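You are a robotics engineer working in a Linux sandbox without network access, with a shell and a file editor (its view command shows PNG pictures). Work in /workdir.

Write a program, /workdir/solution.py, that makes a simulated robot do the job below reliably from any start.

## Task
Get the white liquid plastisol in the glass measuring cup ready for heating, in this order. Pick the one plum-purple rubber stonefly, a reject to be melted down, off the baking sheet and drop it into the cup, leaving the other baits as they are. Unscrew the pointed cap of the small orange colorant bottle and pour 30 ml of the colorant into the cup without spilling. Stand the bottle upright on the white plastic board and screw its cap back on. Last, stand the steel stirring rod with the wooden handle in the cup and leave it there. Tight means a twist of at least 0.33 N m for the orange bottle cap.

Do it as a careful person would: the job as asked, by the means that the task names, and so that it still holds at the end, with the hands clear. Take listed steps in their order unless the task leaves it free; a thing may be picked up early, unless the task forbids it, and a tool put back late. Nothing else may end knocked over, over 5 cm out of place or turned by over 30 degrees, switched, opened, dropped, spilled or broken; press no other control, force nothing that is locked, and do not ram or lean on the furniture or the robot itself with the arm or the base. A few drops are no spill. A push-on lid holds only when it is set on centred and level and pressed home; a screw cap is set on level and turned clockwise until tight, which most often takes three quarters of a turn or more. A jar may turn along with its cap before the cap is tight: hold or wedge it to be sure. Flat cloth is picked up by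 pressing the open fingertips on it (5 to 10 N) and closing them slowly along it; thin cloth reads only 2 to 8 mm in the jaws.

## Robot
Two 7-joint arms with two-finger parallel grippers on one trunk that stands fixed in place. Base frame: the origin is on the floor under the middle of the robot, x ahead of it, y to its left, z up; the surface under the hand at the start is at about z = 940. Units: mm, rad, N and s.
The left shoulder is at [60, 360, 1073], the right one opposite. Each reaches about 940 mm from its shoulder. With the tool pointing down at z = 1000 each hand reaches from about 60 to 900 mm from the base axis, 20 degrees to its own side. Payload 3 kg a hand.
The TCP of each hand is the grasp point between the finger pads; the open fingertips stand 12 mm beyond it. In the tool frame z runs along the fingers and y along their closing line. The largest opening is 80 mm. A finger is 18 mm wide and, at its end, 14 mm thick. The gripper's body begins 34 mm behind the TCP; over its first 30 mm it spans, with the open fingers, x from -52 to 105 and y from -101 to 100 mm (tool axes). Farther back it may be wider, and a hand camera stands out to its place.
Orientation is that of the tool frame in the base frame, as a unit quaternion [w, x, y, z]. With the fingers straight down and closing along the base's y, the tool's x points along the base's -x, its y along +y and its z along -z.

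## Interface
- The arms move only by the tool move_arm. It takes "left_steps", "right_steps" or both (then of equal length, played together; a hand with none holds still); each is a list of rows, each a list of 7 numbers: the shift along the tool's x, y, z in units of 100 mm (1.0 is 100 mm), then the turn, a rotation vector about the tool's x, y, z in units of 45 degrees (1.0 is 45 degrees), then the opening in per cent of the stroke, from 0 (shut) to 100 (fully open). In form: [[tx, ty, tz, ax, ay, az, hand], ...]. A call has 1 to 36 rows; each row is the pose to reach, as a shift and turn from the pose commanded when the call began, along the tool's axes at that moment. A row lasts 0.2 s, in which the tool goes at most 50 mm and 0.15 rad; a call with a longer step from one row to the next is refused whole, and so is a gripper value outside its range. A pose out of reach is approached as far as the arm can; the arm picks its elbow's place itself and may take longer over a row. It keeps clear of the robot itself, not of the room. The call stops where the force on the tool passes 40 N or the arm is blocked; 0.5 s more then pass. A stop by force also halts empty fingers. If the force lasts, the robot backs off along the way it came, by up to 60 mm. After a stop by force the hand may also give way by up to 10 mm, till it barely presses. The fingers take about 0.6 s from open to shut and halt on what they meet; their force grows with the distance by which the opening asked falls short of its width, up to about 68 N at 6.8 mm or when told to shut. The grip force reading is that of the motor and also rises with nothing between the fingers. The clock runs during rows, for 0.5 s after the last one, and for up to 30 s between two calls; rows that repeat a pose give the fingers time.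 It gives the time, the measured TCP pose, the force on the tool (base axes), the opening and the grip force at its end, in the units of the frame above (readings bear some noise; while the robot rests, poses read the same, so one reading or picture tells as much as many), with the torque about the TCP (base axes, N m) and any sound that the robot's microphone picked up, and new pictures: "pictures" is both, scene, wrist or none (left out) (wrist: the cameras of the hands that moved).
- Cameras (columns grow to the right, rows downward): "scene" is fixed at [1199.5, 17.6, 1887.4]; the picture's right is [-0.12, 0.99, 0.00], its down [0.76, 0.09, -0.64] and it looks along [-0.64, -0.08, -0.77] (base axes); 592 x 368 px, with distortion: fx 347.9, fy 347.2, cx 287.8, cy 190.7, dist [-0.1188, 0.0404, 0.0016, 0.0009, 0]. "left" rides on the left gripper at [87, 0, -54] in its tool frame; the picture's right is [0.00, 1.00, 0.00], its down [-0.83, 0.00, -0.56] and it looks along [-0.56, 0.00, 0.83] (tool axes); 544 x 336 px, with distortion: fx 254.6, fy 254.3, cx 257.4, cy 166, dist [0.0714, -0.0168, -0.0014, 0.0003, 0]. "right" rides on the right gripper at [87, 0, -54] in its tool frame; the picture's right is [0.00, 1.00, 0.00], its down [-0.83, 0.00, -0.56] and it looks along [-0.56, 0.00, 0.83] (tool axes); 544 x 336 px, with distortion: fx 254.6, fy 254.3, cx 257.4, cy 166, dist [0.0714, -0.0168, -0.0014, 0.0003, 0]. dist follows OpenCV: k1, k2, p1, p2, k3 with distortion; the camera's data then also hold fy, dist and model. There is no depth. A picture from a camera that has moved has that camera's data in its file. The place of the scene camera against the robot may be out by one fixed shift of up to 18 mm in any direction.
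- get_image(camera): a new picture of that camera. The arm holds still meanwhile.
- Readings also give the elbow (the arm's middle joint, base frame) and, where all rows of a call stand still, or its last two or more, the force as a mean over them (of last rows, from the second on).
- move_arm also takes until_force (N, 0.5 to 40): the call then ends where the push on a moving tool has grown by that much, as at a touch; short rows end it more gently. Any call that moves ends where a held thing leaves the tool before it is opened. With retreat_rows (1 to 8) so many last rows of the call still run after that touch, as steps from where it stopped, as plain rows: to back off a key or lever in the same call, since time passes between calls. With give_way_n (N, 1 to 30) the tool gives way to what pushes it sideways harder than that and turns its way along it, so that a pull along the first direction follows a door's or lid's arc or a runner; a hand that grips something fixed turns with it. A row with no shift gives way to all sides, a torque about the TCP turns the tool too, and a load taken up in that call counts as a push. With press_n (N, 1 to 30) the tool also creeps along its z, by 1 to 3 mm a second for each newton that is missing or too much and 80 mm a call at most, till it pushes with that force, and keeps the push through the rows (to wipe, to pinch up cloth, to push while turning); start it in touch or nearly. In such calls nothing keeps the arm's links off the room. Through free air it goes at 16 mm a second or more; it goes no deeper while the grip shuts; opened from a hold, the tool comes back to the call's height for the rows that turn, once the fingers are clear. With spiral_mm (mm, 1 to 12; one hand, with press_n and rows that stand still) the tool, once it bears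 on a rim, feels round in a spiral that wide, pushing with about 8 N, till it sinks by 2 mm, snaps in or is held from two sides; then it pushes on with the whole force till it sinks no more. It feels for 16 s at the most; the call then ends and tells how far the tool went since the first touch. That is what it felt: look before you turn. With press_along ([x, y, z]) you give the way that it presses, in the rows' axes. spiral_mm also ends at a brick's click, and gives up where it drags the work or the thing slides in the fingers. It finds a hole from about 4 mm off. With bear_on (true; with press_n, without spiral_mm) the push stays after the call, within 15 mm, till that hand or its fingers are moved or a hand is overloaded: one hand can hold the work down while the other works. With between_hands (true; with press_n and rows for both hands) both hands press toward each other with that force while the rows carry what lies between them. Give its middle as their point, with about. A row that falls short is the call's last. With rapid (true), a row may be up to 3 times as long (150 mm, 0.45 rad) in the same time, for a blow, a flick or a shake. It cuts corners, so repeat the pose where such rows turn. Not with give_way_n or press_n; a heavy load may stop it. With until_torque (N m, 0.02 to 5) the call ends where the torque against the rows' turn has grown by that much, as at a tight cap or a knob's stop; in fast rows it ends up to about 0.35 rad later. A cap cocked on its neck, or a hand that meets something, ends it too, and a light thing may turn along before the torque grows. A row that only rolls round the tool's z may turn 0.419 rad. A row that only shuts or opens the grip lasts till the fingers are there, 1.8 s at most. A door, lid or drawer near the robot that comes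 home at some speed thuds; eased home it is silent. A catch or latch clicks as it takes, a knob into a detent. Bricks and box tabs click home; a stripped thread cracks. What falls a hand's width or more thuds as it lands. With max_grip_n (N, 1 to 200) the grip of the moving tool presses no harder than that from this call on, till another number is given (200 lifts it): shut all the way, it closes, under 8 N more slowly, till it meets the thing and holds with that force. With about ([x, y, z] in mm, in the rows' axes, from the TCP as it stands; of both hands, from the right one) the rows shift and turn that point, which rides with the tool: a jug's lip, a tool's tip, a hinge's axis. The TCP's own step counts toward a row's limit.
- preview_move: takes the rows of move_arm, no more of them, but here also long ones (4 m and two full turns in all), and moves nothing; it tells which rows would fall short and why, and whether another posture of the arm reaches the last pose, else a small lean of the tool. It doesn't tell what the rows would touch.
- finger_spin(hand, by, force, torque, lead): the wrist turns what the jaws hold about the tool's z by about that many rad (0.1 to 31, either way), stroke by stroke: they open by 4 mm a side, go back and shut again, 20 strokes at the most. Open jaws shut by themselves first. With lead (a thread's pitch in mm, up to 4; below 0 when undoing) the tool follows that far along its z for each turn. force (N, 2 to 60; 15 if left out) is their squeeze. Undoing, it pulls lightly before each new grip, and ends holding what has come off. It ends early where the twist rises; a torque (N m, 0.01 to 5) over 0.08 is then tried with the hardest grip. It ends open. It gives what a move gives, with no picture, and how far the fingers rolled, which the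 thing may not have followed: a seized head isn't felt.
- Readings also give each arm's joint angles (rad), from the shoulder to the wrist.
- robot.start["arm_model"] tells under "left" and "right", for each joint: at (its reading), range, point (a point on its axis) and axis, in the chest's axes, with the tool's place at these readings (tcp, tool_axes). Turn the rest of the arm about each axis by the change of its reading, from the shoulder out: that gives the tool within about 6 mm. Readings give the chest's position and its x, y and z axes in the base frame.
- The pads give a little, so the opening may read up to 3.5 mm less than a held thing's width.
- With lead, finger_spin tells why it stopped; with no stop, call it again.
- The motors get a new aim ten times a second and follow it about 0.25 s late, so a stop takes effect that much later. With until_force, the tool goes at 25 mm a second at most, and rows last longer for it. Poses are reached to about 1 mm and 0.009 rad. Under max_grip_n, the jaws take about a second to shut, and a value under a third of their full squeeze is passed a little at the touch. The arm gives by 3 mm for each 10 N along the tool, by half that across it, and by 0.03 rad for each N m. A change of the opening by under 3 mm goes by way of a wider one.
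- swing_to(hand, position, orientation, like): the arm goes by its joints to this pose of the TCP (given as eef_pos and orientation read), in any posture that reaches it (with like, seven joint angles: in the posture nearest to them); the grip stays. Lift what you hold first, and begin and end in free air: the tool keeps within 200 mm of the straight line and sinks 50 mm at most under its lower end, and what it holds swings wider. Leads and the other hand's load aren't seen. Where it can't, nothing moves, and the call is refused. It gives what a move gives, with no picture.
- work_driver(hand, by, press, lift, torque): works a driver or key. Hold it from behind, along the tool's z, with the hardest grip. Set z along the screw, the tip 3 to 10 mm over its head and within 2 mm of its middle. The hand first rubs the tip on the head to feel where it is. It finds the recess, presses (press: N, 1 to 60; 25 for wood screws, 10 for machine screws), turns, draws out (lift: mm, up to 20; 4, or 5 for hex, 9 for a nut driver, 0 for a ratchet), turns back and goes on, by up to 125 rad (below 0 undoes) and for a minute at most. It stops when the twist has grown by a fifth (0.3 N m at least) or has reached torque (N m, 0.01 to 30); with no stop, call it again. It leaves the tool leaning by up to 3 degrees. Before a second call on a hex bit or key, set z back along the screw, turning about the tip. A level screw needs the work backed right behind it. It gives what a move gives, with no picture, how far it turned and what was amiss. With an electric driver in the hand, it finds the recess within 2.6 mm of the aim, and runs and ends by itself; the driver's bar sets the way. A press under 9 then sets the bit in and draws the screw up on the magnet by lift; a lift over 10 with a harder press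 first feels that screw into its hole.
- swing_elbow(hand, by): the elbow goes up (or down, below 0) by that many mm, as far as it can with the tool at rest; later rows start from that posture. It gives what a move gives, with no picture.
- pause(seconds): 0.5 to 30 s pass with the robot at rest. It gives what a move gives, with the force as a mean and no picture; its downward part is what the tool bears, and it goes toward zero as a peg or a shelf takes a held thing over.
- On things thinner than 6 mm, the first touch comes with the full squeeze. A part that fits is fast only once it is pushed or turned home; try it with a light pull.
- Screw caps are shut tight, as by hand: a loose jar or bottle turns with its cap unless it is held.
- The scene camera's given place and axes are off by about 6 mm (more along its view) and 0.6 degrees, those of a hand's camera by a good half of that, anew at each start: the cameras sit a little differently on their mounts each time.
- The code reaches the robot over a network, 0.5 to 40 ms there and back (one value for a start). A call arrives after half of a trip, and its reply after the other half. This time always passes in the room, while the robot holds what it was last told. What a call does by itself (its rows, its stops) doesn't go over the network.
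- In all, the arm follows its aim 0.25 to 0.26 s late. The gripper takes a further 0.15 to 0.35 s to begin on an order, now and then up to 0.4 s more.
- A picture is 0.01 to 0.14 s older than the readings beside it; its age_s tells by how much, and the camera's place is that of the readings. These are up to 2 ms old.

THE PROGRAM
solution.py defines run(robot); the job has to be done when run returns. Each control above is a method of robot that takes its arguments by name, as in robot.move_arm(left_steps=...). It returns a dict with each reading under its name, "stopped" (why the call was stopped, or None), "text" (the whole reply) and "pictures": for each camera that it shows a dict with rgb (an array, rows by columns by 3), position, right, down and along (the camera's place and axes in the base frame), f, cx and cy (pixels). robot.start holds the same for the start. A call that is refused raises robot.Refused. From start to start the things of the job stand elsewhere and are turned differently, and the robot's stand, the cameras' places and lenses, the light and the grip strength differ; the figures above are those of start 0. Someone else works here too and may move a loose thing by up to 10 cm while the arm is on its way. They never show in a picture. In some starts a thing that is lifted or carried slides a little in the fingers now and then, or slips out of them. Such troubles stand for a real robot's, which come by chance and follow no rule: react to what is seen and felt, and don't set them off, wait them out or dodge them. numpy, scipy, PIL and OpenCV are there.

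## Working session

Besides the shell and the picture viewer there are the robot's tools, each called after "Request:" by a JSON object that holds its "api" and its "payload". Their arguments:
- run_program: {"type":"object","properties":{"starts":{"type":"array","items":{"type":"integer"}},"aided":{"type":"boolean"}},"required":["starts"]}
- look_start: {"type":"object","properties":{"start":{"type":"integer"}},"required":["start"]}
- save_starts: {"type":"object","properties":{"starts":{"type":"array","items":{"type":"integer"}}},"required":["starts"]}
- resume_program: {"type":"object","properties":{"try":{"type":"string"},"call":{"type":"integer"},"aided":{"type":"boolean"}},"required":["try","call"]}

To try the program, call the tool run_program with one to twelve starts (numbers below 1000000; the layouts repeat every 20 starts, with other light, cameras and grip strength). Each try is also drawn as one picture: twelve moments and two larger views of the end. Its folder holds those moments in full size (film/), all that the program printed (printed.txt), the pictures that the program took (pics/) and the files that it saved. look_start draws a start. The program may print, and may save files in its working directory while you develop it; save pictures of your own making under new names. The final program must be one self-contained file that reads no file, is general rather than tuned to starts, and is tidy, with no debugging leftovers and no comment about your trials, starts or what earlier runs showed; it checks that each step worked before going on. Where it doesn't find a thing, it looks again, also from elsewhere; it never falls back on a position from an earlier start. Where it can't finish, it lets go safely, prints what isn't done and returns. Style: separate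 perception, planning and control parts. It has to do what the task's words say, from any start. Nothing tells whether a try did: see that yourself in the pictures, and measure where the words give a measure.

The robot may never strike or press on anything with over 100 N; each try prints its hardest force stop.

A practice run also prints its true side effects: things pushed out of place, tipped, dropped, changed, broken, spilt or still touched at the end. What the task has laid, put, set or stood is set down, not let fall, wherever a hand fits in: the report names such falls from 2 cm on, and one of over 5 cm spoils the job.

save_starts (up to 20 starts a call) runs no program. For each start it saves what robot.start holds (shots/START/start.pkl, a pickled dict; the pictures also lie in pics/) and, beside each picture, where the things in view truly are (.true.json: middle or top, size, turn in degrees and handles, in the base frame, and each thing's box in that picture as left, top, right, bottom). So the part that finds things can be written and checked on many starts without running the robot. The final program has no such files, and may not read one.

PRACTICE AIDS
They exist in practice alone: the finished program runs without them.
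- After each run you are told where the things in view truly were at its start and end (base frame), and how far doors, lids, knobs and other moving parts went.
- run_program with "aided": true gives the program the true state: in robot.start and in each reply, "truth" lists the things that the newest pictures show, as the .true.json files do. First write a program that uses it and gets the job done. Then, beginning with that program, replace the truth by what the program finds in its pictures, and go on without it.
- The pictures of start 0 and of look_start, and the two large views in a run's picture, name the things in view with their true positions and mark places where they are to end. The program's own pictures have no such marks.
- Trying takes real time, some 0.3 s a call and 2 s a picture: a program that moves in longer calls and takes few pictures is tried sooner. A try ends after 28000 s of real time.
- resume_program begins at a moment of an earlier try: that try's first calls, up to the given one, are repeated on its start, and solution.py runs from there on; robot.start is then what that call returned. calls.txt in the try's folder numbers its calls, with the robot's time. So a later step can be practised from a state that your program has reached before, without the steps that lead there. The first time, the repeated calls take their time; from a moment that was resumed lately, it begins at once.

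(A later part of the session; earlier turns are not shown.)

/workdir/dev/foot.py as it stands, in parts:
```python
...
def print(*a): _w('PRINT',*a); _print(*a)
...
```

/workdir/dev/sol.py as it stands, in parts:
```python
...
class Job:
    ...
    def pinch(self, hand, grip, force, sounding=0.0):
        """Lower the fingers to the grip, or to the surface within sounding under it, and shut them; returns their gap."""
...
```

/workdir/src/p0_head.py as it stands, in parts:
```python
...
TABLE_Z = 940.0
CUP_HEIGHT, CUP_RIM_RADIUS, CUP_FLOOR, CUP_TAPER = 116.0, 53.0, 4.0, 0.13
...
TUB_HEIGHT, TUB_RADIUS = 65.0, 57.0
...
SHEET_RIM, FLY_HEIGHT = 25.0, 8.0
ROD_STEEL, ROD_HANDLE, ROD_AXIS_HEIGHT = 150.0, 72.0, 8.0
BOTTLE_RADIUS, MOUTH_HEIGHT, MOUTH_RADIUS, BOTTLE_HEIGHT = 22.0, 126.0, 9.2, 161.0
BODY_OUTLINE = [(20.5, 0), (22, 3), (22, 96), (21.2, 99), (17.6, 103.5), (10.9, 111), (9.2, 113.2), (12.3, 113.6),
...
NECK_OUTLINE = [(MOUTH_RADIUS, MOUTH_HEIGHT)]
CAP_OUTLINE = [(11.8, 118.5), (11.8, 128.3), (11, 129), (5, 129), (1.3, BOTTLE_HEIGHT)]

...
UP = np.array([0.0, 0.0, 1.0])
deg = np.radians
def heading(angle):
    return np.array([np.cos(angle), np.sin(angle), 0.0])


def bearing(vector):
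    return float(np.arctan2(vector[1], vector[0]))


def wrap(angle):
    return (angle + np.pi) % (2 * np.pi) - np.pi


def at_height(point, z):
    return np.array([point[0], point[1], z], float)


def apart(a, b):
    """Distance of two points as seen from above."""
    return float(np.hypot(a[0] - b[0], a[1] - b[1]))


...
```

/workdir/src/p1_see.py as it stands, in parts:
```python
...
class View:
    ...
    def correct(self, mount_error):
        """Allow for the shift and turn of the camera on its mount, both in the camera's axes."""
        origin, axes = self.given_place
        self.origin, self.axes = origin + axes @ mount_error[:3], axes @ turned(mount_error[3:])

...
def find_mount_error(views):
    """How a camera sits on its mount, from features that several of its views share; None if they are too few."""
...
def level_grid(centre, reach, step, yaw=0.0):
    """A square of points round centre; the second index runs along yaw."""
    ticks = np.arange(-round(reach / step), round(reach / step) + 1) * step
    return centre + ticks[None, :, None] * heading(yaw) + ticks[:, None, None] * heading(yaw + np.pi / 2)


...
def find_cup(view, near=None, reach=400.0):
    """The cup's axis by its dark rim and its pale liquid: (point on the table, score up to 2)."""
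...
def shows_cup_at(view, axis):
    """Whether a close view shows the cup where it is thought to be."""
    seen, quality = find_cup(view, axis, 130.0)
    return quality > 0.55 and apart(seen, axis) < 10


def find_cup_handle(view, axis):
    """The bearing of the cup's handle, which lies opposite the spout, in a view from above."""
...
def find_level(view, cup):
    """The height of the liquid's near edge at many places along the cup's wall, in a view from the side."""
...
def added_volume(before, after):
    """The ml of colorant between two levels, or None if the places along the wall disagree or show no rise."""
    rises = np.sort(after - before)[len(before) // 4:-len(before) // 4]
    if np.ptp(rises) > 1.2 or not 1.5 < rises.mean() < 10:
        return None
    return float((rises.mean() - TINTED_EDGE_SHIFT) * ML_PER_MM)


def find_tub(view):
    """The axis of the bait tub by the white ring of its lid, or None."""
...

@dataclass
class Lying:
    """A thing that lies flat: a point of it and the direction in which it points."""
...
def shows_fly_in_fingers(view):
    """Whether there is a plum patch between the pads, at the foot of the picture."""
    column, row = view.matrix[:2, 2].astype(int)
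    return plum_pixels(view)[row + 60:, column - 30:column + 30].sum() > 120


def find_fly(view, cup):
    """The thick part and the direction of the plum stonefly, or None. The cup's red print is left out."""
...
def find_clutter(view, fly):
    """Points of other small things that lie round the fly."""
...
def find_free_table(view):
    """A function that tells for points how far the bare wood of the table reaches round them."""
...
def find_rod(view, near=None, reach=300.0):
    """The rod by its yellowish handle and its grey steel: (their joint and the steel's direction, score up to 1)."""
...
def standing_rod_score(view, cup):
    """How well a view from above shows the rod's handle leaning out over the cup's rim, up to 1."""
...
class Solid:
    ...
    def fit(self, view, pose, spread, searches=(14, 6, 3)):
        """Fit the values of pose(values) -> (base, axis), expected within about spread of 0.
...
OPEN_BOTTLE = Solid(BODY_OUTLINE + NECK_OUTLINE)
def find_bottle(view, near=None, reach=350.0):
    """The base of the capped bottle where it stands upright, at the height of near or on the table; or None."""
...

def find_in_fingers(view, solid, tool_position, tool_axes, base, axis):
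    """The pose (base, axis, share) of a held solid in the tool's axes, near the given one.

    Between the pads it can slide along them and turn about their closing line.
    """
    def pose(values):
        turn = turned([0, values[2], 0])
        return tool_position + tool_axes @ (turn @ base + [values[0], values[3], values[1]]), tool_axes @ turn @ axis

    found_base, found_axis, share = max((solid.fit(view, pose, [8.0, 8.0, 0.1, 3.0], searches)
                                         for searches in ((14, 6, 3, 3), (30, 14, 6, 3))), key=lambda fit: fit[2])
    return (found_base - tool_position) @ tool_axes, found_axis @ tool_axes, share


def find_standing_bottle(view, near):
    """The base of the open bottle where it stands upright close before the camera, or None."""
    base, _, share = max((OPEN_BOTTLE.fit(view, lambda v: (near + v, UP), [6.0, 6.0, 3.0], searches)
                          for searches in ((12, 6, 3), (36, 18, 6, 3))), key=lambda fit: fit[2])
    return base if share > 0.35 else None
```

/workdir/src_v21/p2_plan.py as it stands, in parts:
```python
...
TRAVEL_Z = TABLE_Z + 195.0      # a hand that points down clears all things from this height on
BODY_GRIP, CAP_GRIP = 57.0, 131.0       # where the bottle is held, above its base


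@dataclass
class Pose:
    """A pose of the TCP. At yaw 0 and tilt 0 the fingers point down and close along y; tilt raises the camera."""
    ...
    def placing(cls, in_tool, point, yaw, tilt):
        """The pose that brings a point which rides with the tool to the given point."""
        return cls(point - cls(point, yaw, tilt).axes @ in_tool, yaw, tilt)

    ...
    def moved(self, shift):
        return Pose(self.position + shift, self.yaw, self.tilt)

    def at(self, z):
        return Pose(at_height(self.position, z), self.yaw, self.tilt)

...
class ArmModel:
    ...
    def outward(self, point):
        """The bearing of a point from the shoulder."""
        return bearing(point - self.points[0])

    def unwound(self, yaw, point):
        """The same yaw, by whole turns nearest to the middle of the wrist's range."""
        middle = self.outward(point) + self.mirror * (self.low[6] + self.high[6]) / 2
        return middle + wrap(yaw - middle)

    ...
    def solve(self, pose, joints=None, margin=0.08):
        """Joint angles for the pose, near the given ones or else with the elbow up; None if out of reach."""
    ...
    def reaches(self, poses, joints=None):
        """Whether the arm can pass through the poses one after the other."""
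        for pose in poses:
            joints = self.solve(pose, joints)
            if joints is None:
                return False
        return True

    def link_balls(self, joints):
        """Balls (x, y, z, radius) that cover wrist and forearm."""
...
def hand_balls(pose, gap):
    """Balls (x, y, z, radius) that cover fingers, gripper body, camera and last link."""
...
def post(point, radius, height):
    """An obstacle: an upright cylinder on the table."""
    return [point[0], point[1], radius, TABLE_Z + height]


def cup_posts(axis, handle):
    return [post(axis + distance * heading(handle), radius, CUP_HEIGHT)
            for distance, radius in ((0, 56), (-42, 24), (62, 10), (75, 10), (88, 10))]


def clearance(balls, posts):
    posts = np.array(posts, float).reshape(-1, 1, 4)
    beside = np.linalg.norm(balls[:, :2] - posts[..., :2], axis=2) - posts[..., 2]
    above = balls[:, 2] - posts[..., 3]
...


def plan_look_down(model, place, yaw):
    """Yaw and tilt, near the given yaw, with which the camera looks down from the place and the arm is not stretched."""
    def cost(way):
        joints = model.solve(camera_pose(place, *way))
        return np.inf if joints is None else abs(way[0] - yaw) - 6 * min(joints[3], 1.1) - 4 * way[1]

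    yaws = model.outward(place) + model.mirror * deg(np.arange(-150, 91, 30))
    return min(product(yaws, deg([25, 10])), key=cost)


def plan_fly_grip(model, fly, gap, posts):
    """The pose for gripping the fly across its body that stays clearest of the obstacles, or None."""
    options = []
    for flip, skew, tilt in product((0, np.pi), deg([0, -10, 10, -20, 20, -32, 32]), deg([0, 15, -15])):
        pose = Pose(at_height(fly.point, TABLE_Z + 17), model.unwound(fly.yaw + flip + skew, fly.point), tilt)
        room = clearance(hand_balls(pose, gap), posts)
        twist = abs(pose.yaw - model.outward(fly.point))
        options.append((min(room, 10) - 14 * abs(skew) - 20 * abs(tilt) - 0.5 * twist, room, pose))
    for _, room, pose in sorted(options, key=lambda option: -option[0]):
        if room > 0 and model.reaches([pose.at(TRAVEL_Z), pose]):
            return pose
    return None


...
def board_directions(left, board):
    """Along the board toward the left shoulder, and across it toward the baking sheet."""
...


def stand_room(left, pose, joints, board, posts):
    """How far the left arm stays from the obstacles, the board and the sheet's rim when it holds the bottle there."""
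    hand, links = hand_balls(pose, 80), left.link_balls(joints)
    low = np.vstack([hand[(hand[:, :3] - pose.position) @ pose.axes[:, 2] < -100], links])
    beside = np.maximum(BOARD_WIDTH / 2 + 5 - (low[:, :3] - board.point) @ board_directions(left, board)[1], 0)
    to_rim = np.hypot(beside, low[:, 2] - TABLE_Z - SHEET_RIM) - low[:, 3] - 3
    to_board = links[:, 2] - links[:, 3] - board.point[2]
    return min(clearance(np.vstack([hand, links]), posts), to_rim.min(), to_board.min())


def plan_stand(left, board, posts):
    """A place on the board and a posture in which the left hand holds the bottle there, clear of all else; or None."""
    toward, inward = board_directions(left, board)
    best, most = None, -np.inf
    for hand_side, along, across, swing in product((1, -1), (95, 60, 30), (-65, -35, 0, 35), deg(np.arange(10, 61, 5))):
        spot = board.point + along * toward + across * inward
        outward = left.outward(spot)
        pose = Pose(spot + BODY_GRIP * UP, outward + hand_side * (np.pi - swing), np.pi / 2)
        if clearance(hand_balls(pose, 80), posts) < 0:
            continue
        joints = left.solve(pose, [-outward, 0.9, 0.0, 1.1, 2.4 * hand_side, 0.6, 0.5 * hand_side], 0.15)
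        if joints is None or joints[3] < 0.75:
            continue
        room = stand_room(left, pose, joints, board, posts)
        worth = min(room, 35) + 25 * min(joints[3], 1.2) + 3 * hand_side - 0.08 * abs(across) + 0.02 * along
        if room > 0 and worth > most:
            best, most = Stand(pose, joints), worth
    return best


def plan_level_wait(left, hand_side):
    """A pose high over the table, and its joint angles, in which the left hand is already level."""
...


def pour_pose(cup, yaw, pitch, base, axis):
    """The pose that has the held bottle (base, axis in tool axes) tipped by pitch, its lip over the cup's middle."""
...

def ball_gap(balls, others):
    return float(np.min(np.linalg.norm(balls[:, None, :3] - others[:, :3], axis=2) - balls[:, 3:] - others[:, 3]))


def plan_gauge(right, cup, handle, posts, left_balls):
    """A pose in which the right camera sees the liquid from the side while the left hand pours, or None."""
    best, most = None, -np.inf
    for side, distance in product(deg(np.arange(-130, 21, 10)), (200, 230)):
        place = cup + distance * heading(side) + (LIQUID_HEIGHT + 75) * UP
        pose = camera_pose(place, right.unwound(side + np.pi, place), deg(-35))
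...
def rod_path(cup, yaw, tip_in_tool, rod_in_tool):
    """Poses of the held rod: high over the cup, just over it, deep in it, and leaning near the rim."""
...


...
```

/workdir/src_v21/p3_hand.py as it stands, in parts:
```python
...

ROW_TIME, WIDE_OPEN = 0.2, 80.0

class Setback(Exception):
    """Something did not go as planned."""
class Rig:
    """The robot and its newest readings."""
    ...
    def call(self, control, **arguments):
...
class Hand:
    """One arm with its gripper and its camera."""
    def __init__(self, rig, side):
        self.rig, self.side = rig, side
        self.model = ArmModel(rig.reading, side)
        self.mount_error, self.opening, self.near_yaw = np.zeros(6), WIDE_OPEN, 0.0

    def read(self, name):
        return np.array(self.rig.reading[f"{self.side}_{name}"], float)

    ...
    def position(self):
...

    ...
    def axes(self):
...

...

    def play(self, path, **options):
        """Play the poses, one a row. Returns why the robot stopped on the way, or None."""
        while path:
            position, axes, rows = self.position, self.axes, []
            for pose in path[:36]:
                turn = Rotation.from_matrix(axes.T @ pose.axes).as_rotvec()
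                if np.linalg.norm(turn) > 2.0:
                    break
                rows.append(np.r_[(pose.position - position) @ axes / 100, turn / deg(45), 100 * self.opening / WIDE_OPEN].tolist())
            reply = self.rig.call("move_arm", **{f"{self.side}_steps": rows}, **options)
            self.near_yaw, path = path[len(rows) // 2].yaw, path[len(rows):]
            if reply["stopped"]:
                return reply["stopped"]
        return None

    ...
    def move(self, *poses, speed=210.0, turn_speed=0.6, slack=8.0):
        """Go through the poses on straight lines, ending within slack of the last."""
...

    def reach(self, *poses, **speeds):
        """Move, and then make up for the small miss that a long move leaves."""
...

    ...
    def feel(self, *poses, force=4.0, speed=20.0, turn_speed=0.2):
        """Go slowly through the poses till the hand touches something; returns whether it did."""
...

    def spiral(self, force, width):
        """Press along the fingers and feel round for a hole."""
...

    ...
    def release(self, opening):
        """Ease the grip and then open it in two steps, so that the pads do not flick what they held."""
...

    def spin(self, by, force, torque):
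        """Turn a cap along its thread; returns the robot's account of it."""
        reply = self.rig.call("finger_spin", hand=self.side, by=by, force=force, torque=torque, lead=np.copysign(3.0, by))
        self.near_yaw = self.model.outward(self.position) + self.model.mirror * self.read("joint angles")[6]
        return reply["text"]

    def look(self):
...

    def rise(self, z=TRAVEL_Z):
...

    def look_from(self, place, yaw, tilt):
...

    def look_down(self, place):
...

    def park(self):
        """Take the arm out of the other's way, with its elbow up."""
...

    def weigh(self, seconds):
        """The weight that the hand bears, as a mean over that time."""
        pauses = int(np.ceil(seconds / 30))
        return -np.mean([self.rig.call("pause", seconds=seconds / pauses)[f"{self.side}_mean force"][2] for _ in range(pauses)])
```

```bash
cd /workdir && python3 - <<'E'
p='src/p2_plan.py'; s=open(p).read()
def rep(a,b,n=1):
    global s
    assert s.count(a)==n,(a,s.count(a)); s=s.replace(a,b)
rep('''def plan_look_down(''','''def ball_gap(balls, others):
    return float(np.min(np.linalg.norm(balls[:, None, :3] - others[:, :3], axis=2) - balls[:, 3:] - others[:, 3]))


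def fingertips(pose, gap):
    return pose.point([[0, side * (gap / 2 + 7), 12] for side in (-1, 1)])


def plan_look_down(''')
rep('''def ball_gap(balls, others):
    return float(np.min(np.linalg.norm(balls[:, None, :3] - others[:, :3], axis=2) - balls[:, 3:] - others[:, 3]))


def plan_gauge(''','''def plan_tipping(volume):
    """The bottle's pitch in degrees, row by row, that pours so many ml. Tipped steeply, it runs at an even rate."""
    start, rate, steepest = 92.5, 7.0, 107.0
    middle = (volume + POUR_LAG) / POUR_PER_ROW / 2 + (start - READY_PITCH) / rate
    rows = np.arange(1, np.ceil(2 * middle) + 2)
    return np.clip(READY_PITCH + rate * (middle - np.abs(rows - middle)), READY_PITCH, steepest)


def swept_balls(model, poses, joints, gap):
    """Balls that cover the arm and its hand in each of the poses."""
    balls = [model.link_balls(joints)]
    for pose in poses:
        solved = model.solve(pose, joints)
        balls += [hand_balls(pose, gap), model.link_balls(joints if solved is None else solved)]
    return np.vstack(balls)


def plan_gauge(''')
rep("BODY_GRIP, CAP_GRIP = 57.0, 131.0       # where the bottle is held, above its base\n",
"""BODY_GRIP, CAP_GRIP = 57.0, 131.0       # where the bottle is held, above its base
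FLY_OPENING, ROD_OPENING, CAP_OPENING, WIDE_OPEN = 26.0, 34.0, 48.0, 80.0
READY_PITCH = 75.0      # degrees from upright at which nothing runs out of the bottle yet
POUR_PER_ROW, POUR_LAG = 3.06, 2.5      # ml that run in each row of steep tipping, and that a pour falls short of it
""")
rep("def plan_fly_grip(model, fly, gap, posts):","def plan_fly_grip(model, fly, posts):")
rep("room = clearance(hand_balls(pose, gap), posts)\n        twist","room = clearance(hand_balls(pose, FLY_OPENING), posts)\n        twist")
rep("hand_balls(pose, 80)","hand_balls(pose, WIDE_OPEN)",2)
rep("def plan_stand(left, board, posts):","def plan_stand(left, board, posts, hand_sides):")
rep("product((1, -1), (95, 60, 30), (-65, -35, 0, 35)","product(hand_sides, (85, 58, 30), (-62, -33, 0, 35)")
i=s.index('@dataclass\nclass RodPlan')
s=s[:i]+'''def rod_path(cup, yaw, rod, grip):
    """Poses of the hand that has gripped the rod: high over the cup, just over it, deep in it, and leaning near the rim."""
    tip = (at_height(rod.point + ROD_STEEL * heading(rod.yaw), TABLE_Z + 4) - grip.position) @ grip.axes
    butt = (at_height(rod.point - ROD_HANDLE * heading(rod.yaw), TABLE_Z + ROD_AXIS_HEIGHT) - grip.position) @ grip.axes
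    upright = np.pi / 2 + np.arctan2(butt[2] - tip[2], butt[0] - tip[0])
    return [Pose.placing(tip, cup + offset * heading(yaw) + height * UP, yaw, upright - deg(lean)) for offset, height, lean in (
        (0, CUP_HEIGHT + 45, 25), (0, CUP_HEIGHT + 10, 15), (8, CUP_FLOOR + 36, 17), (20, CUP_FLOOR + 12, 29))]


def plan_rod_entry(model, cup, handle, rod, grip):
    """The path on which the gripped rod goes into the cup, or None."""
    for swing in deg([95, 80, 110, 60, 45]):
        yaw = model.outward(cup) + model.mirror * swing
        path = rod_path(cup, yaw, rod, grip)
        if abs(wrap(yaw - handle)) > deg(24) and model.reaches([Pose(path[0].position, yaw)] + path):
            return path
    return None


def rod_grip(model, rod, ahead, flip=0.0, tilt=0.0):
    """The pose for gripping the lying rod so far ahead of the joint of handle and steel."""
    point = at_height(rod.point + ahead * heading(rod.yaw), TABLE_Z + 15)
    return Pose(point, model.unwound(rod.yaw + flip, point), tilt)


def rod_room(grip, posts):
    return min(clearance(hand_balls(grip.moved(lift * UP), ROD_OPENING), posts) for lift in (0, 25, 50, 75))


def clearest_rod_grip(model, rod, ways, posts, free_table):
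    """Of the ways (cost, ahead, flip, tilt) to grip the rod, the best with room for the hand; or None."""
    options = []
    for cost, *way in ways:
        grip = rod_grip(model, rod, *way)
        room, for_fingers = rod_room(grip, posts), free_table(fingertips(grip, ROD_OPENING)).min()
        if room >= 0:
            options.append((cost - min(room, 15) - 0.5 * min(for_fingers, 12), grip, way))
    for _, grip, way in sorted(options, key=lambda option: option[0]):
        if model.reaches([grip.at(TRAVEL_Z), grip]):
            return way
    return None


HANDLE_WAYS = [(0.15 * abs(back - 42) + 10 * abs(tilt - deg(8)), -back, 0.0, -tilt)
               for back, tilt in product((42, 32, 52, 60, 22), deg([8, 0, 15, 22]))]
STEEL_WAYS = [(0.02 * abs(ahead - 60) + 0.1 * flip, ahead, flip, 0.0) for ahead, flip in product(range(20, 136, 15), (0.0, np.pi))]


def plan_rod_place(model, rod, way, posts, free_table):
    """Where the rod, gripped in that way, can be laid so that its handle is free; or None."""
    def room(pose):
        return clearance(hand_balls(pose, ROD_OPENING), posts)

    options, grip, joints = [], rod_grip(model, rod, *way), level_grid(rod.point, 420.0, 20.0).reshape(-1, 3)
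    for yaw in deg(np.arange(-180, 180, 20)):
        line = np.arange(-ROD_HANDLE, ROD_STEEL + 1, 10.0)[:, None] * heading(yaw)
        margins = free_table(joints[:, None] + line).min(axis=1)
        for joint, margin in zip(joints[margins > 12], margins[margins > 12]):
            laid = Lying(joint, yaw)
            grips = rod_grip(model, laid, *way), rod_grip(model, laid, -42)
            least = min(margin, *map(room, grips))
            if least > 5:
                options.append((3 * abs(grips[0].yaw - grip.yaw) + 0.02 * apart(joint, rod.point) - min(least, 30), laid, grips))
    for _, laid, grips in sorted(options, key=lambda option: option[0])[:40]:
        if all(model.reaches([pose.at(TRAVEL_Z), pose]) for pose in grips):
            return laid
    return None


'''
open(p,'w').write(s)

p='src/p3_hand.py'; s=open(p).read()
rep("ROW_TIME, WIDE_OPEN = 0.2, 80.0","ROW_TIME = 0.2")
rep("        self.mount_error, self.opening, self.near_yaw = np.zeros(6), WIDE_OPEN, 0.0\n",
"""        self.mount_error, self.opening, self.near_yaw = np.zeros(6), WIDE_OPEN, 0.0
        self.rest = None        # the pose in which what the fingers hold can be set down
""")
rep('''returns the robot's account of it."""''','''returns the robot's account of it and how far the fingers rolled."""''')
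rep('''        return reply["text"]
''','''        return reply["text"], float(reply["fingers rolled"])
''')
i=s.index("    def weigh(")
s=s[:i]+'''    def pinch(self, grip, force, sounding=0.0):
        """Lower the fingers to the grip, or to the surface within sounding under it, and shut them gently.

        Returns their gap, or None if they came down on something.
        """
        self.reach(grip.moved(30 * UP), speed=120.0)
        if self.feel(grip.moved(-sounding * UP), force=3.0, speed=10.0):
            if self.position[2] > grip.position[2] + 3:
                return None
            self.move(self.pose.moved(1.2 * UP))
        self.rest = self.pose
        return self.grip(0.0, force)

    def set_down(self):
        """Put what the fingers hold on its resting place, and leave it there."""
        rest, self.rest = self.rest, None
        if rest is not None:
            if apart(self.position, rest.position) > 15:
                self.rise(np.clip(self.position[2] + 130, TRAVEL_Z, TRAVEL_Z + 145))
                self.move(rest.at(self.position[2]), speed=150.0)
            self.move(rest.at(min(self.position[2], rest.position[2] + 70)), speed=120.0)
            self.feel(rest.moved(-6 * UP), force=2.5, speed=20.0)
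            self.release(min(self.gap + 20, WIDE_OPEN))
        self.rise()


'''
open(p,'w').write(s)
E
cat > src/p4_job.py <<'E'
# ========================================== The job ==========================================

# Where each camera looks from to search the work top: its place, and the hand's yaw and tilt in degrees.
VIEWPOINTS = {
    "left": [((400, 170, 1330), 0, 25), ((520, 200, 1300), 75, 25), ((600, 230, 1270), 0, 5), ((560, 260, 1290), -80, 20)],
    "right": [((430, -175, 1330), 0, 25), ((500, -230, 1300), 90, 25), ((620, -250, 1310), 0, 5), ((560, -180, 1290), -70, 20)],
}
SEARCH_STEPS = [(0, 0, 290), (0, 0, 380), (0, 110, 330), (110, 0, 330), (0, -110, 330), (-110, 0, 330)]
HANDOVER_Z = TABLE_Z + 195.0
COLORANT_ML, CAP_TORQUE = 30.0, 0.5


def persist(step, tries=4):
    """Run the step, again after a setback."""
    for attempt in range(tries):
        try:
            return step()
        except Setback as setback:
            if attempt == tries - 1:
                raise
            print(f"Trying again: {setback}.")


def sure(found, least_score):
    """The thing of a (thing, score) pair if its score is high enough, else None."""
    return found[0] if found[1] > least_score else None


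class Job:
    """The steps of the job and what is known of the things."""

    def __init__(self, robot):
        self.rig = Rig(robot)
        self.left, self.right = Hand(self.rig, "left"), Hand(self.rig, "right")
        self.cup = self.cup_handle = self.board = self.tub = self.fly = self.bottle = self.rod = self.stand = None
        self.survey_views, self.snags = {}, []

    def other(self, hand):
        return self.right if hand is self.left else self.left

    def obstacles(self, with_bottle=True):
        posts = cup_posts(self.cup, self.cup_handle)
        if self.tub is not None:
            posts.append(post(self.tub, TUB_RADIUS, TUB_HEIGHT))
        if with_bottle:
            posts.append(post(self.bottle, BOTTLE_RADIUS, self.bottle[2] - TABLE_Z + BOTTLE_HEIGHT))
        return posts

    def let_go(self):
        """Set down whatever the hands hold, and take them out of the way."""
        left, right = self.left, self.right
        steps = [right.park, left.set_down, left.park, right.set_down, right.park]
        if right.rest is None:
            steps.insert(0, lambda: right.release(CAP_OPENING))
        for step in steps:
            try:
                step()
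            except Setback as setback:
                print(f"While letting go: {setback}.")

    # ---- Looking ----

    @staticmethod
    def views(hand, near):
        """Views from above the place near, if there is one, and from round it; then from the viewpoints."""
        for x, y, height in SEARCH_STEPS if near is not None else ():
            yield hand.look_down([np.clip(near[0] + x, 330, 720), near[1] + y, TABLE_Z + height])
        for place, yaw, tilt in VIEWPOINTS[hand.side]:
            yield hand.look_from(place, deg(yaw), deg(tilt))

    def search(self, name, find, hands, near=None):
        """What find makes of the first new view that shows the thing, and that view."""
        for hand in hands:
            if len(hands) > 1:
                self.other(hand).park()
            for view in self.views(hand, near):
                found = find(view)
                if found is not None:
                    return found, view
        raise Setback(f"{name} is not to be seen")

    def recall(self, name, find, side, order):
        """What find makes of the survey's views, or else of new ones."""
        for index in order:
            found = find(self.survey_views[side][index])
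            if found is not None:
                return found
        hand = self.left if side == "left" else self.right
        found, _ = self.search(name, find, (hand, self.other(hand)))
        self.other(hand).park()
        return found

    def survey(self):
        """Calibrate both hand cameras and find the things that the arms must keep clear of."""
        for hand in (self.right, self.left):
            self.other(hand).park()
            hand.opening = 0.0
            views = list(self.views(hand, None))
            error = find_mount_error(views)
            hand.mount_error = np.zeros(6) if error is None else error
            for view in views:
                view.correct(hand.mount_error)
            self.survey_views[hand.side] = views
        self.tub = find_tub(self.survey_views["left"][2])
        self.board = self.recall("the board", find_board, "right", (2, 0, 1, 3))
        self.bottle = self.recall("the bottle", find_bottle, "right", (0, 1, 3))
        self.right.park()
        sightings = [find_cup(view) for views in self.survey_views.values() for view in views[:2]]
        self.cup = max(sightings, key=lambda found: found[1])[0]
        self.measure_cup()

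    def measure_cup(self, height=320.0):
        """Find the cup's axis and handle from straight above; returns the view."""
        for _ in range(4):
            view = self.left.look_down(self.cup + height * UP)
            axis = sure(find_cup(view, self.cup, 160.0), 0.9)
            if axis is not None and apart(axis, self.cup) < 35:
                self.cup, self.cup_handle = axis, find_cup_handle(view, axis)
                return view
            if axis is None:
                axis, _ = self.search("the cup", lambda view: sure(find_cup(view), 0.9), (self.left,))
            self.cup = axis
        raise Setback("the cup is not to be seen from above")

    def follow_cup(self, pose_over_cup):
        """Bring the left hand to its pose over the cup, wherever the cup now stands; returns the view from there."""
        hand = self.left
        for _ in range(4):
            pose = pose_over_cup()
            hand.reach(pose, speed=110.0, turn_speed=0.3)
            view = hand.look()
            if shows_cup_at(view, self.cup):
                return view
            sightings = []
            for side in (-70, 70):
                hand.move(pose.moved(side * pose.axes[:, 1] + 70 * UP), speed=110.0, slack=40.0)
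                sightings.append(find_cup(hand.look(), self.cup, 140.0))
            self.cup = max(sightings, key=lambda found: found[1])[0]
        raise Setback("the cup is not under the hand")

    # ---- The stonefly ----

    def drop_fly(self):
        self.fly = self.recall("the plum stonefly", lambda view: find_fly(view, self.cup), "left", (2, 1, 0, 3))
        persist(self.carry_fly, 6)

    def carry_fly(self):
        hand = self.left
        hand.set_down()
        hand.grip(FLY_OPENING)
        if hand.pinch(self.hover_over_fly(), 20.0, sounding=9.0) is None:
            raise Setback("the fingers came down on something beside the stonefly")
        hand.move(hand.pose.moved(30 * UP), speed=100.0)
        if not shows_fly_in_fingers(hand.look()):
            raise Setback("the stonefly is not in the fingers")
        self.measure_cup()
        yaw = hand.pose.yaw
        if not shows_fly_in_fingers(self.follow_cup(lambda: Pose(self.cup + (CUP_HEIGHT + 40) * UP, yaw))):
            raise Setback("the stonefly has slipped out of the fingers")
        if hand.feel(hand.pose.at(TABLE_Z + CUP_HEIGHT - 22), speed=25.0):
            raise Setback("the hand met the cup")
        hand.grip(FLY_OPENING)
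        if shows_fly_in_fingers(self.measure_cup()):
            raise Setback("the stonefly clings to the fingers")
        hand.rest = None

    def hover_over_fly(self):
        """Bring the open fingers close over the fly, following it if it lies elsewhere; returns the grip."""
        hand, clutter = self.left, []
        for _ in range(6):
            grip = plan_fly_grip(hand.model, self.fly, self.obstacles() + clutter)
            if grip is None:
                raise Setback("there is no room to grip the stonefly")
            hover = grip.moved(45 * UP)
            if apart(hand.position, hover.position) > 15 or abs(hand.pose.yaw - hover.yaw) > 0.3:
                hand.rise()
                hand.move(hover.at(TRAVEL_Z))
            hand.move(hover, speed=150.0)
            view = hand.look()
            seen = find_fly(view, self.cup)
            if seen is None:
                self.fly, _ = self.search("the plum stonefly", lambda view: find_fly(view, self.cup), (hand,), self.fly.point)
                clutter = []
                continue
            settled = apart(seen.point, self.fly.point) < 2.5 and abs(np.sin(seen.yaw - self.fly.yaw)) < 0.2
            self.fly, clutter = seen, [post(point, 1.0, 12.0) for point in find_clutter(view, seen)]
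            if settled and clearance(hand_balls(grip, FLY_OPENING), self.obstacles() + clutter) > 0:
                return grip.moved(at_height(seen.point - grip.position, 0))
        raise Setback("the stonefly cannot be made out steadily")

    # ---- Opening the bottle ----

    def open_bottle(self):
        self.left.park()
        self.choose_stand((1, -1))
        persist(self.hand_bottle_over)
        persist(self.unscrew, 3)

    def choose_stand(self, hand_sides):
        self.board, _ = self.search("the board", find_board, (self.right,), self.board.point + [-50, 20, 0])
        stand = plan_stand(self.left.model, self.board, self.obstacles(with_bottle=False), hand_sides)
        if stand is None:
            raise Setback("the cup leaves the arm no room to stand the bottle on the board")
        self.stand = stand

    def hand_bottle_over(self):
        """The right hand lifts the bottle by its cap, and the left hand takes its body."""
        left, right, hold = self.left, self.right, self.stand.pose.at(HANDOVER_Z)
        left.park()
        right.set_down()
        self.take_bottle_by_cap()
        offer = Pose(hold.position + (CAP_GRIP - BODY_GRIP) * UP, right.model.unwound(hold.yaw - np.pi / 2, hold.position))
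        right.move(right.pose.at(offer.position[2]), speed=120.0)
        right.reach(offer, speed=160.0)
        if not shows_bottle_hanging(right.look()):
            right.rest = None
            raise Setback("the bottle has slipped out of the fingers")
        hold = Pose(right.position - (CAP_GRIP - BODY_GRIP) * UP, hold.yaw, hold.tilt)
        waiting, before = hold.shifted([50, 0, -150]), hold.shifted([0, 0, -70])
        left.swing(*plan_level_wait(left.model, self.stand.hand_side))
        left.opening = WIDE_OPEN
        left.move(waiting)
        left.reach(before, speed=120.0)
        left.reach(hold, speed=70.0)
        left.grip(0.0)
        if not left.holds(2 * BOTTLE_RADIUS):
            left.release(WIDE_OPEN)
            left.move(before, waiting)
            raise Setback("the left hand has not got the bottle")
        left.rest, right.rest = self.stand.pose, None

    def take_bottle_by_cap(self):
        """Find the bottle from two opposite sides, which cancels the camera's error, and grip its cap from above."""
        hand, found = self.right, []
        hand.grip(CAP_OPENING)
        for yaw in deg([190, 10, 190, 10, 100, 280]):
            hover = Pose(self.bottle + (BOTTLE_HEIGHT + 26) * UP, hand.model.unwound(yaw, self.bottle))
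            hand.move(hover.at(max(hand.position[2], TRAVEL_Z)), hover)
            base = find_bottle(hand.look(), self.bottle, 130.0)
            found = found + [base] if base is not None and apart(base, self.bottle) < 25 else []
            if base is None:
                base, _ = self.search("the bottle", find_bottle, (hand,))
            self.bottle = base
            if len(found) > 1 and apart(found[-1], found[-2]) < 9:
                break
        else:
            raise Setback("the bottle cannot be made out steadily")
        self.bottle = np.mean(found[-2:], axis=0)
        grip = Pose(self.bottle + CAP_GRIP * UP, hand.pose.yaw)
        hand.reach(grip.moved(40 * UP), speed=80.0)
        if hand.feel(grip, speed=25.0):
            raise Setback("the fingers came down on the bottle")
        hand.rest = grip
        hand.grip(0.0)
        if not hand.holds(2 * CAP_RADIUS):
            raise Setback("the fingers have not got the bottle's cap")

    def bottle_in_hand(self):
        """The base and the axis of the bottle in the left hand's axes."""
        hand, base, axis = self.left, np.array([-BODY_GRIP, 0, 0]), np.array([1.0, 0, 0])
        if not hand.holds(2 * BOTTLE_RADIUS):
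            raise Setback("the bottle has slipped out of the fingers")
        seen_base, seen_axis, share = find_in_fingers(hand.look(), hand.position, hand.axes, base, axis)
        if share < 0.35:
            return base, axis
        mouth = seen_base + MOUTH_HEIGHT * seen_axis
        axis = seen_axis if abs(seen_axis[2]) > deg(3.5) else axis
        return mouth - MOUTH_HEIGHT * axis, axis

    def unscrew(self):
        """Turn the cap off with the right hand, and lift it clear of the neck."""
        left, right = self.left, self.right
        right.grip(CAP_OPENING - 10)
        on_cap = Pose(right.position, right.model.unwound(left.pose.yaw, right.position))
        right.move(on_cap)
        account, _ = right.spin(-12.0, 40.0, 1.0)
        if "come off" not in account:
            right.grip(CAP_OPENING)
            right.move(on_cap.moved(70 * UP))
            base, axis = self.bottle_in_hand()
            on_cap = Pose(left.pose.point(base + (CAP_GRIP + 1) * axis), on_cap.yaw)
            right.reach(on_cap.moved(40 * UP), on_cap, speed=60.0)
            raise Setback("the cap has not come off")
        right.opening = 0.0
        right.rest = Pose(self.board.point - 60 * board_directions(left.model, self.board)[0] + 14 * UP, deg(20))
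        right.move(right.pose.moved(35 * UP), speed=60.0)
        if not right.holds(2 * CAP_RADIUS):
            raise Setback("the cap is not in the fingers")

    # ---- Pouring ----

    def wait_with_cap(self):
        self.right.move(Pose(self.board.point + [-90, -130, 290], deg(20)), slack=60.0)

    def pour(self):
        hand = self.left
        self.wait_with_cap()
        base, axis = self.bottle_in_hand()
        yaw = hand.model.outward(self.cup) + self.stand.hand_side * deg(100)

        def tipped(pitch):
            return pour_pose(self.cup, yaw, deg(pitch), base, axis)

        def tip_out(volume):
            stop = hand.play([tipped(pitch) for pitch in plan_tipping(volume)])
            if stop:
                hand.move(tipped(READY_PITCH), turn_speed=0.7)
                raise Setback(f"the pouring hand was stopped ({stop})")

        hand.move(hand.pose.moved(20 * UP), tipped(20).moved(40 * UP), tipped(45), tipped(60), speed=150.0)
        level = persist(lambda: self.ready_to_pour(tipped), 3)
        tip_out(COLORANT_ML)
        poured = None
        if level is not None:
            self.rig.call("pause", seconds=2.0)
            poured = added_volume(level, find_level(self.right.look(), self.cup))
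        print("The level in the cup cannot be read." if poured is None else f"The level in the cup has risen by {poured:.1f} ml.")
        if poured is not None and poured < COLORANT_ML - 4:
            print("Pouring the rest.")
            tip_out(COLORANT_ML - 1 - poured)
        self.leave_gauge()
        hand.move(tipped(60), tipped(45), tipped(20).moved(40 * UP), self.stand.pose.at(HANDOVER_Z), speed=150.0)

    def ready_to_pour(self, tipped):
        """Tip the bottle over the cup till it nearly runs, and watch the level with the right camera; returns it, or None."""
        left, right, level = self.left, self.right, None
        self.follow_cup(lambda: tipped(READY_PITCH))
        swept = swept_balls(left.model, [tipped(pitch) for pitch in (60, READY_PITCH, 107)], left.read("joint angles"), left.gap)
        gauge = plan_gauge(right.model, self.cup, self.cup_handle, self.obstacles(with_bottle=False), swept)
        if gauge is not None:
            try:
                right.move(gauge.moved(110 * UP), slack=20.0)
                right.reach(gauge, speed=120.0)
                level = find_level(right.look(), self.cup)
            except Setback:
                self.leave_gauge()
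        if not shows_cup_at(left.look(), self.cup):
            self.leave_gauge()
            raise Setback("the cup is no longer under the bottle")
        return level

    def leave_gauge(self):
        self.right.rise(TRAVEL_Z + 60)
        self.wait_with_cap()

    # ---- Closing the bottle ----

    def stand_bottle(self):
        persist(self.lower_bottle, 3)
        hand = self.left
        hand.release(2 * BOTTLE_RADIUS + 6)
        self.rig.call("pause", seconds=1.0)
        hand.grip(0.0, 6.0)
        hand.grip(0.0)
        seen = find_standing_bottle(hand.look(), at_height(hand.position, self.board.point[2]))
        if not hand.holds(2 * BOTTLE_RADIUS):
            raise Setback("the bottle is not standing between the fingers")
        depth = 0.0 if seen is None else (seen - hand.position) @ hand.axes[:, 2]
        self.bottle = at_height(hand.pose.point([0, 0, depth]), self.board.point[2])

    def lower_bottle(self):
        """Lower the bottle till it meets the board; if it does not, find the board again."""
        hand, stand = self.left, self.stand.pose
        hand.move(stand.at(HANDOVER_Z), speed=150.0)
        base, axis = self.bottle_in_hand()
        standing = Pose.placing(base, at_height(stand.position, self.board.point[2]), stand.yaw,
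                                stand.tilt + np.clip(np.arctan2(axis[2], axis[0]), -0.12, 0.12))
        hand.move(standing.moved(22 * UP), speed=90.0)
        if hand.feel(standing.moved(-8 * UP), speed=15.0):
            hand.rest = hand.pose
            return
        hand.rise(HANDOVER_Z)
        hand.move(plan_level_wait(hand.model, self.stand.hand_side)[0], speed=150.0)
        self.choose_stand((self.stand.hand_side,))
        self.wait_with_cap()
        hand.rest = self.stand.pose
        raise Setback("the bottle has not met the board")

    def close_bottle(self):
        left, right = self.left, self.right
        persist(self.screw_cap_on, 3)
        right.grip(CAP_OPENING)
        right.move(right.pose.moved(60 * UP), speed=100.0)
        right.park()
        left.release(WIDE_OPEN)
        left.rest = None
        back = left.pose.shifted([0, 0, -12])
        left.move(back, back.at(TRAVEL_Z + 50), speed=100.0)
        left.move(plan_level_wait(left.model, self.stand.hand_side)[0])
        left.park()
        self.search("the capped bottle on the board", lambda view: find_bottle(view, self.bottle, 30.0), (right,),
                    self.bottle + [-60, -110, 0])
        right.park()

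    def screw_cap_on(self):
        left, right = self.left, self.right
        if right.rest is None:
            self.unscrew()
        if not right.holds(2 * CAP_RADIUS):
            raise Setback("the cap has slipped out of the fingers")
        over = Pose(self.bottle + (BOTTLE_HEIGHT + 20) * UP, right.model.unwound(left.pose.yaw + deg(10), self.bottle))
        right.rise(over.position[2])
        right.move(over.moved(40 * UP), over)
        self.seat_cap(over)
        right.release(32.0)
        right.rest = None
        right.reach(right.pose.at(self.bottle[2] + CAP_GRIP + 2.5))
        account, rolled = right.spin(14.0, 25.0, CAP_TORQUE)
        if "rose to the torque" not in account or rolled < 3.0:
            raise Setback("the cap has not gone on straight and tight")

    def seat_cap(self, over):
        """Feel the height of the mouth with the cap held off centre, then feel the cap down over the neck."""
        hand, lowest = self.right, self.bottle[2] + CAP_GRIP - 8
        beside = over.shifted([0, 6, 0])
        hand.reach(beside.at(self.bottle[2] + CAP_GRIP + 19), speed=60.0)
        if not hand.feel(beside.at(lowest), force=2.0, speed=8.0):
            raise Setback("the cap has not met the bottle")
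        mouth = hand.position[2]
        for x, y in ((0, 0), (4, 0), (-4, 0), (0, 4), (0, -4)):
            aim = over.shifted([x, y, 0])
            hand.move(hand.pose.at(mouth + 3))
            hand.reach(aim.at(mouth + 3))
            hand.feel(aim.at(lowest), force=2.0, speed=8.0)
            if hand.position[2] > mouth - 3:
                hand.spiral(force=5.0, width=4.0)
            if hand.position[2] < mouth - 3:
                return
        raise Setback("the cap does not go over the neck")

    # ---- The rod ----

    def stand_rod(self):
        self.rod = self.recall("the rod", lambda view: sure(find_rod(view), 0.62), "left", (0, 1, 2, 3))
        persist(self.carry_rod, 7)
        self.left.park()

    def carry_rod(self):
        hand = self.left
        hand.set_down()
        self.measure_cup()
        way = self.choose_rod_grip(HANDLE_WAYS)
        if way is None:
            self.shift_rod()
            way = self.choose_rod_grip(HANDLE_WAYS)
        if way is None:
            raise Setback("there is no room to grip the rod's handle")
        grip = self.take_rod(way, ROD_HANDLE_WIDTH)
        hand.rise(TRAVEL_Z + 60)
        self.measure_cup(400.0)
        if not hand.holds(ROD_HANDLE_WIDTH):
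            hand.rest = None
            raise Setback("the rod has slipped out of the fingers")
        path = plan_rod_entry(hand.model, self.cup, self.cup_handle, self.rod, grip)
        if path is None:
            raise Setback("the arm cannot bring the rod into the cup")
        self.lower_rod(*path)
        hand.grip(ROD_OPENING)
        hand.rest = None
        self.rig.call("pause", seconds=1.0)
        hand.move(hand.pose.shifted([0, 0, -70]), speed=90.0)
        hand.move(Pose(hand.position + 110 * UP, hand.pose.yaw, deg(25)), slack=40.0)
        for offset in ((0, 0, 420), (0, 60, 440), (60, -30, 440)):
            if standing_rod_score(hand.look_down(self.cup + offset), self.cup) > 0.7:
                return
        raise Setback("the rod is not to be seen standing in the cup")

    def choose_rod_grip(self, ways):
        """Find the rod from straight above; returns the best of the ways to grip it, or None."""
        for _ in range(5):
            rod, view = self.search("the rod", lambda view: sure(find_rod(view), 0.62), (self.left,), self.rod.point)
            settled, self.rod = apart(rod.point, self.rod.point) < 25, rod
            if settled:
                return clearest_rod_grip(self.left.model, rod, ways, self.obstacles() + self.snags, find_free_table(view))
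        raise Setback("the rod cannot be made out steadily")

    def take_rod(self, way, width):
        """Grip the lying rod where it has that width; returns the hand's pose."""
        hand, grip = self.left, rod_grip(self.left.model, self.rod, *way)
        hand.rise()
        hand.opening = ROD_OPENING
        hand.move(grip.at(TRAVEL_Z))
        if hand.pinch(grip, 8.0) is None:
            self.snags += [post(point, 20.0, SHEET_RIM) for point in fingertips(grip, ROD_OPENING)]
            raise Setback("the fingers came down on something beside the rod")
        if hand.holds(width):
            hand.grip(0.0)
        if not hand.holds(width):
            raise Setback("the rod is not where it was")
        return hand.pose

    def shift_rod(self):
        """Take the rod by its steel and lay it where its handle can be gripped."""
        hand = self.left
        free_table = find_free_table(hand.look_down(at_height(0.8 * self.cup + 0.2 * self.board.point, TABLE_Z + 380)))
        way = self.choose_rod_grip(STEEL_WAYS)
        laid = None if way is None else plan_rod_place(hand.model, self.rod, way, self.obstacles(), free_table)
        if laid is None:
            raise Setback("there is no room to shift the rod")
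        height = self.take_rod(way, ROD_STEEL_WIDTH).position[2]
        hand.rise()
        self.rod, hand.rest = laid, rod_grip(hand.model, laid, *way).at(height)
        hand.set_down()

    def lower_rod(self, high, above, inside, leaning):
        """Feel the rod down to the cup's floor, giving way where it meets the wall."""
        hand, shift = self.left, np.zeros(3)
        hand.move(Pose(at_height(high.position, TRAVEL_Z + 110), high.yaw), high)
        hand.move(above, speed=100.0)
        for _ in range(4):
            ahead = [pose.moved(shift) for pose in (inside, leaning, leaning.moved(-25 * UP)) if pose.position[2] < hand.position[2]]
            hand.feel(*ahead, force=2.0, speed=25.0)
            short, push = hand.position[2] - leaning.position[2], hand.read("contact_force")
            if short < -5 or (short < 30 and push[2] > 1.5 * np.hypot(*push[:2])):
                return
            if short > 90:
                break
            shift += 7 * heading(bearing(push))
            hand.move(hand.pose.moved(7 * heading(bearing(push)) + 2 * UP))
        raise Setback("the rod does not go down into the cup")


def run(robot):
    job = Job(robot)
    steps = [("finding the things", job.survey),
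             ("dropping the stonefly into the cup", job.drop_fly),
             ("unscrewing the cap", job.open_bottle),
             ("pouring the colorant", job.pour),
             ("standing the bottle on the board", job.stand_bottle),
             ("screwing the cap on", job.close_bottle),
             ("standing the rod in the cup", job.stand_rod)]
    for index, (_, step) in enumerate(steps):
        try:
            step()
        except Setback as setback:
            job.let_go()
            print(f"Not done: {'; '.join(name for name, _ in steps[index:])}. Reason: {setback}.")
            return
    print("Done.")
E
python3 - <<'E'
def edit(p,pairs):
    s=open(p).read()
    for a,b in pairs:
        assert s.count(a)==1,(p,a,s.count(a)); s=s.replace(a,b)
    open(p,'w').write(s)
edit('/workdir/src/p0_head.py',[
("ROD_STEEL, ROD_HANDLE, ROD_AXIS_HEIGHT = 150.0, 72.0, 8.0\n","ROD_STEEL, ROD_HANDLE, ROD_STEEL_WIDTH, ROD_HANDLE_WIDTH, ROD_AXIS_HEIGHT = 150.0, 72.0, 11.5, 18.0, 8.0\n"),
("BOTTLE_RADIUS, MOUTH_HEIGHT, MOUTH_RADIUS, BOTTLE_HEIGHT = 22.0, 126.0, 9.2, 161.0","BOTTLE_RADIUS, MOUTH_HEIGHT, MOUTH_RADIUS, CAP_RADIUS, BOTTLE_HEIGHT = 22.0, 126.0, 9.2, 11.8, 161.0"),
("[(11.8, 118.5), (11.8, 128.3)","[(CAP_RADIUS, 118.5), (CAP_RADIUS, 128.3)")])
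edit('/workdir/src/p2_plan.py',[
('''    def at(self, z):''','''    def shifted(self, in_tool):
        return Pose(self.point(in_tool), self.yaw, self.tilt)

    def at(self, z):''')])
edit('/workdir/src/p3_hand.py',[
('''    def play(self''','''    def holds(self, width):
        """Whether the fingers are shut on a thing of that width, for which their pads give a little."""
        return abs(self.gap - width + 0.8) < 2.8

    def play(self''')])
edit('/workdir/src/p1_see.py',[
('''def find_in_fingers(view, solid, tool_position, tool_axes, base, axis):
    """The pose (base, axis, share) of a held solid in the tool's axes, near the given one.''','''def find_in_fingers(view, tool_position, tool_axes, base, axis):
    """The pose (base, axis, share) of the held bottle in the tool's axes, near the given one.'''),
("max((solid.fit(view, pose,","max((OPEN_BOTTLE.fit(view, pose,")])
E
python3 dev/build.py && python3 -c "import sys; sys.path.insert(0,'dev'); import sol; print(sol.plan_tipping(30), sol.plan_tipping(4))"; grep -h "cap gap\|body gap\|rod gap\|steel gap" runs/021*/log.txt runs/018*/log.txt | awk '{print $4,$5,$6}' | sort | uniq -c | tr '\n' ';'; grep -h "bottle \[" runs/021*/log.txt | grep -v pic | head -5
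```

```text
[ 82.          89.          96.         103.         107.
 107.         107.         107.         107.         107.
 107.         100.34640523  93.34640523  86.34640523  79.34640523
  75.          75.        ] [82.         89.         96.         96.86928105 89.86928105 82.86928105
 75.86928105 75.         75.        ]
      1 body gap 41.9;      3 body gap 42.2;      2 body gap 42.5;      2 body gap 42.7;      2 body gap 42.8;      1 body gap 42.9;      1 body gap 43.1;      1 cap gap 22.6;      3 cap gap 22.7;      1 cap gap 22.8;      2 cap gap 22.9;      3 cap gap 23.0;      2 cap gap 23.2;      1 rod gap 0.0;      1 rod gap 0.3;      2 rod gap 16.9;      3 rod gap 17.0;      3 rod gap 17.1;      1 rod gap 17.2;      1 rod gap 17.3;      1 rod gap 7.8;      1 rod gap 8.5;      1 steel gap 10.7;      2 steel gap 10.8;      1 steel gap 10.9;      1 steel gap 11.0;[51 89s 162] bottle [422.59 -60.68 940.  ]
[54 96s 174] bottle [422.94 -58.16 940.  ]
[51 89s 172] bottle [ 555.93 -118.59  940.  ]
[54 97s 186] bottle [ 555.6  -116.05  940.  ]
[50 85s 153] bottle [589.36 -68.44 940.  ]
```

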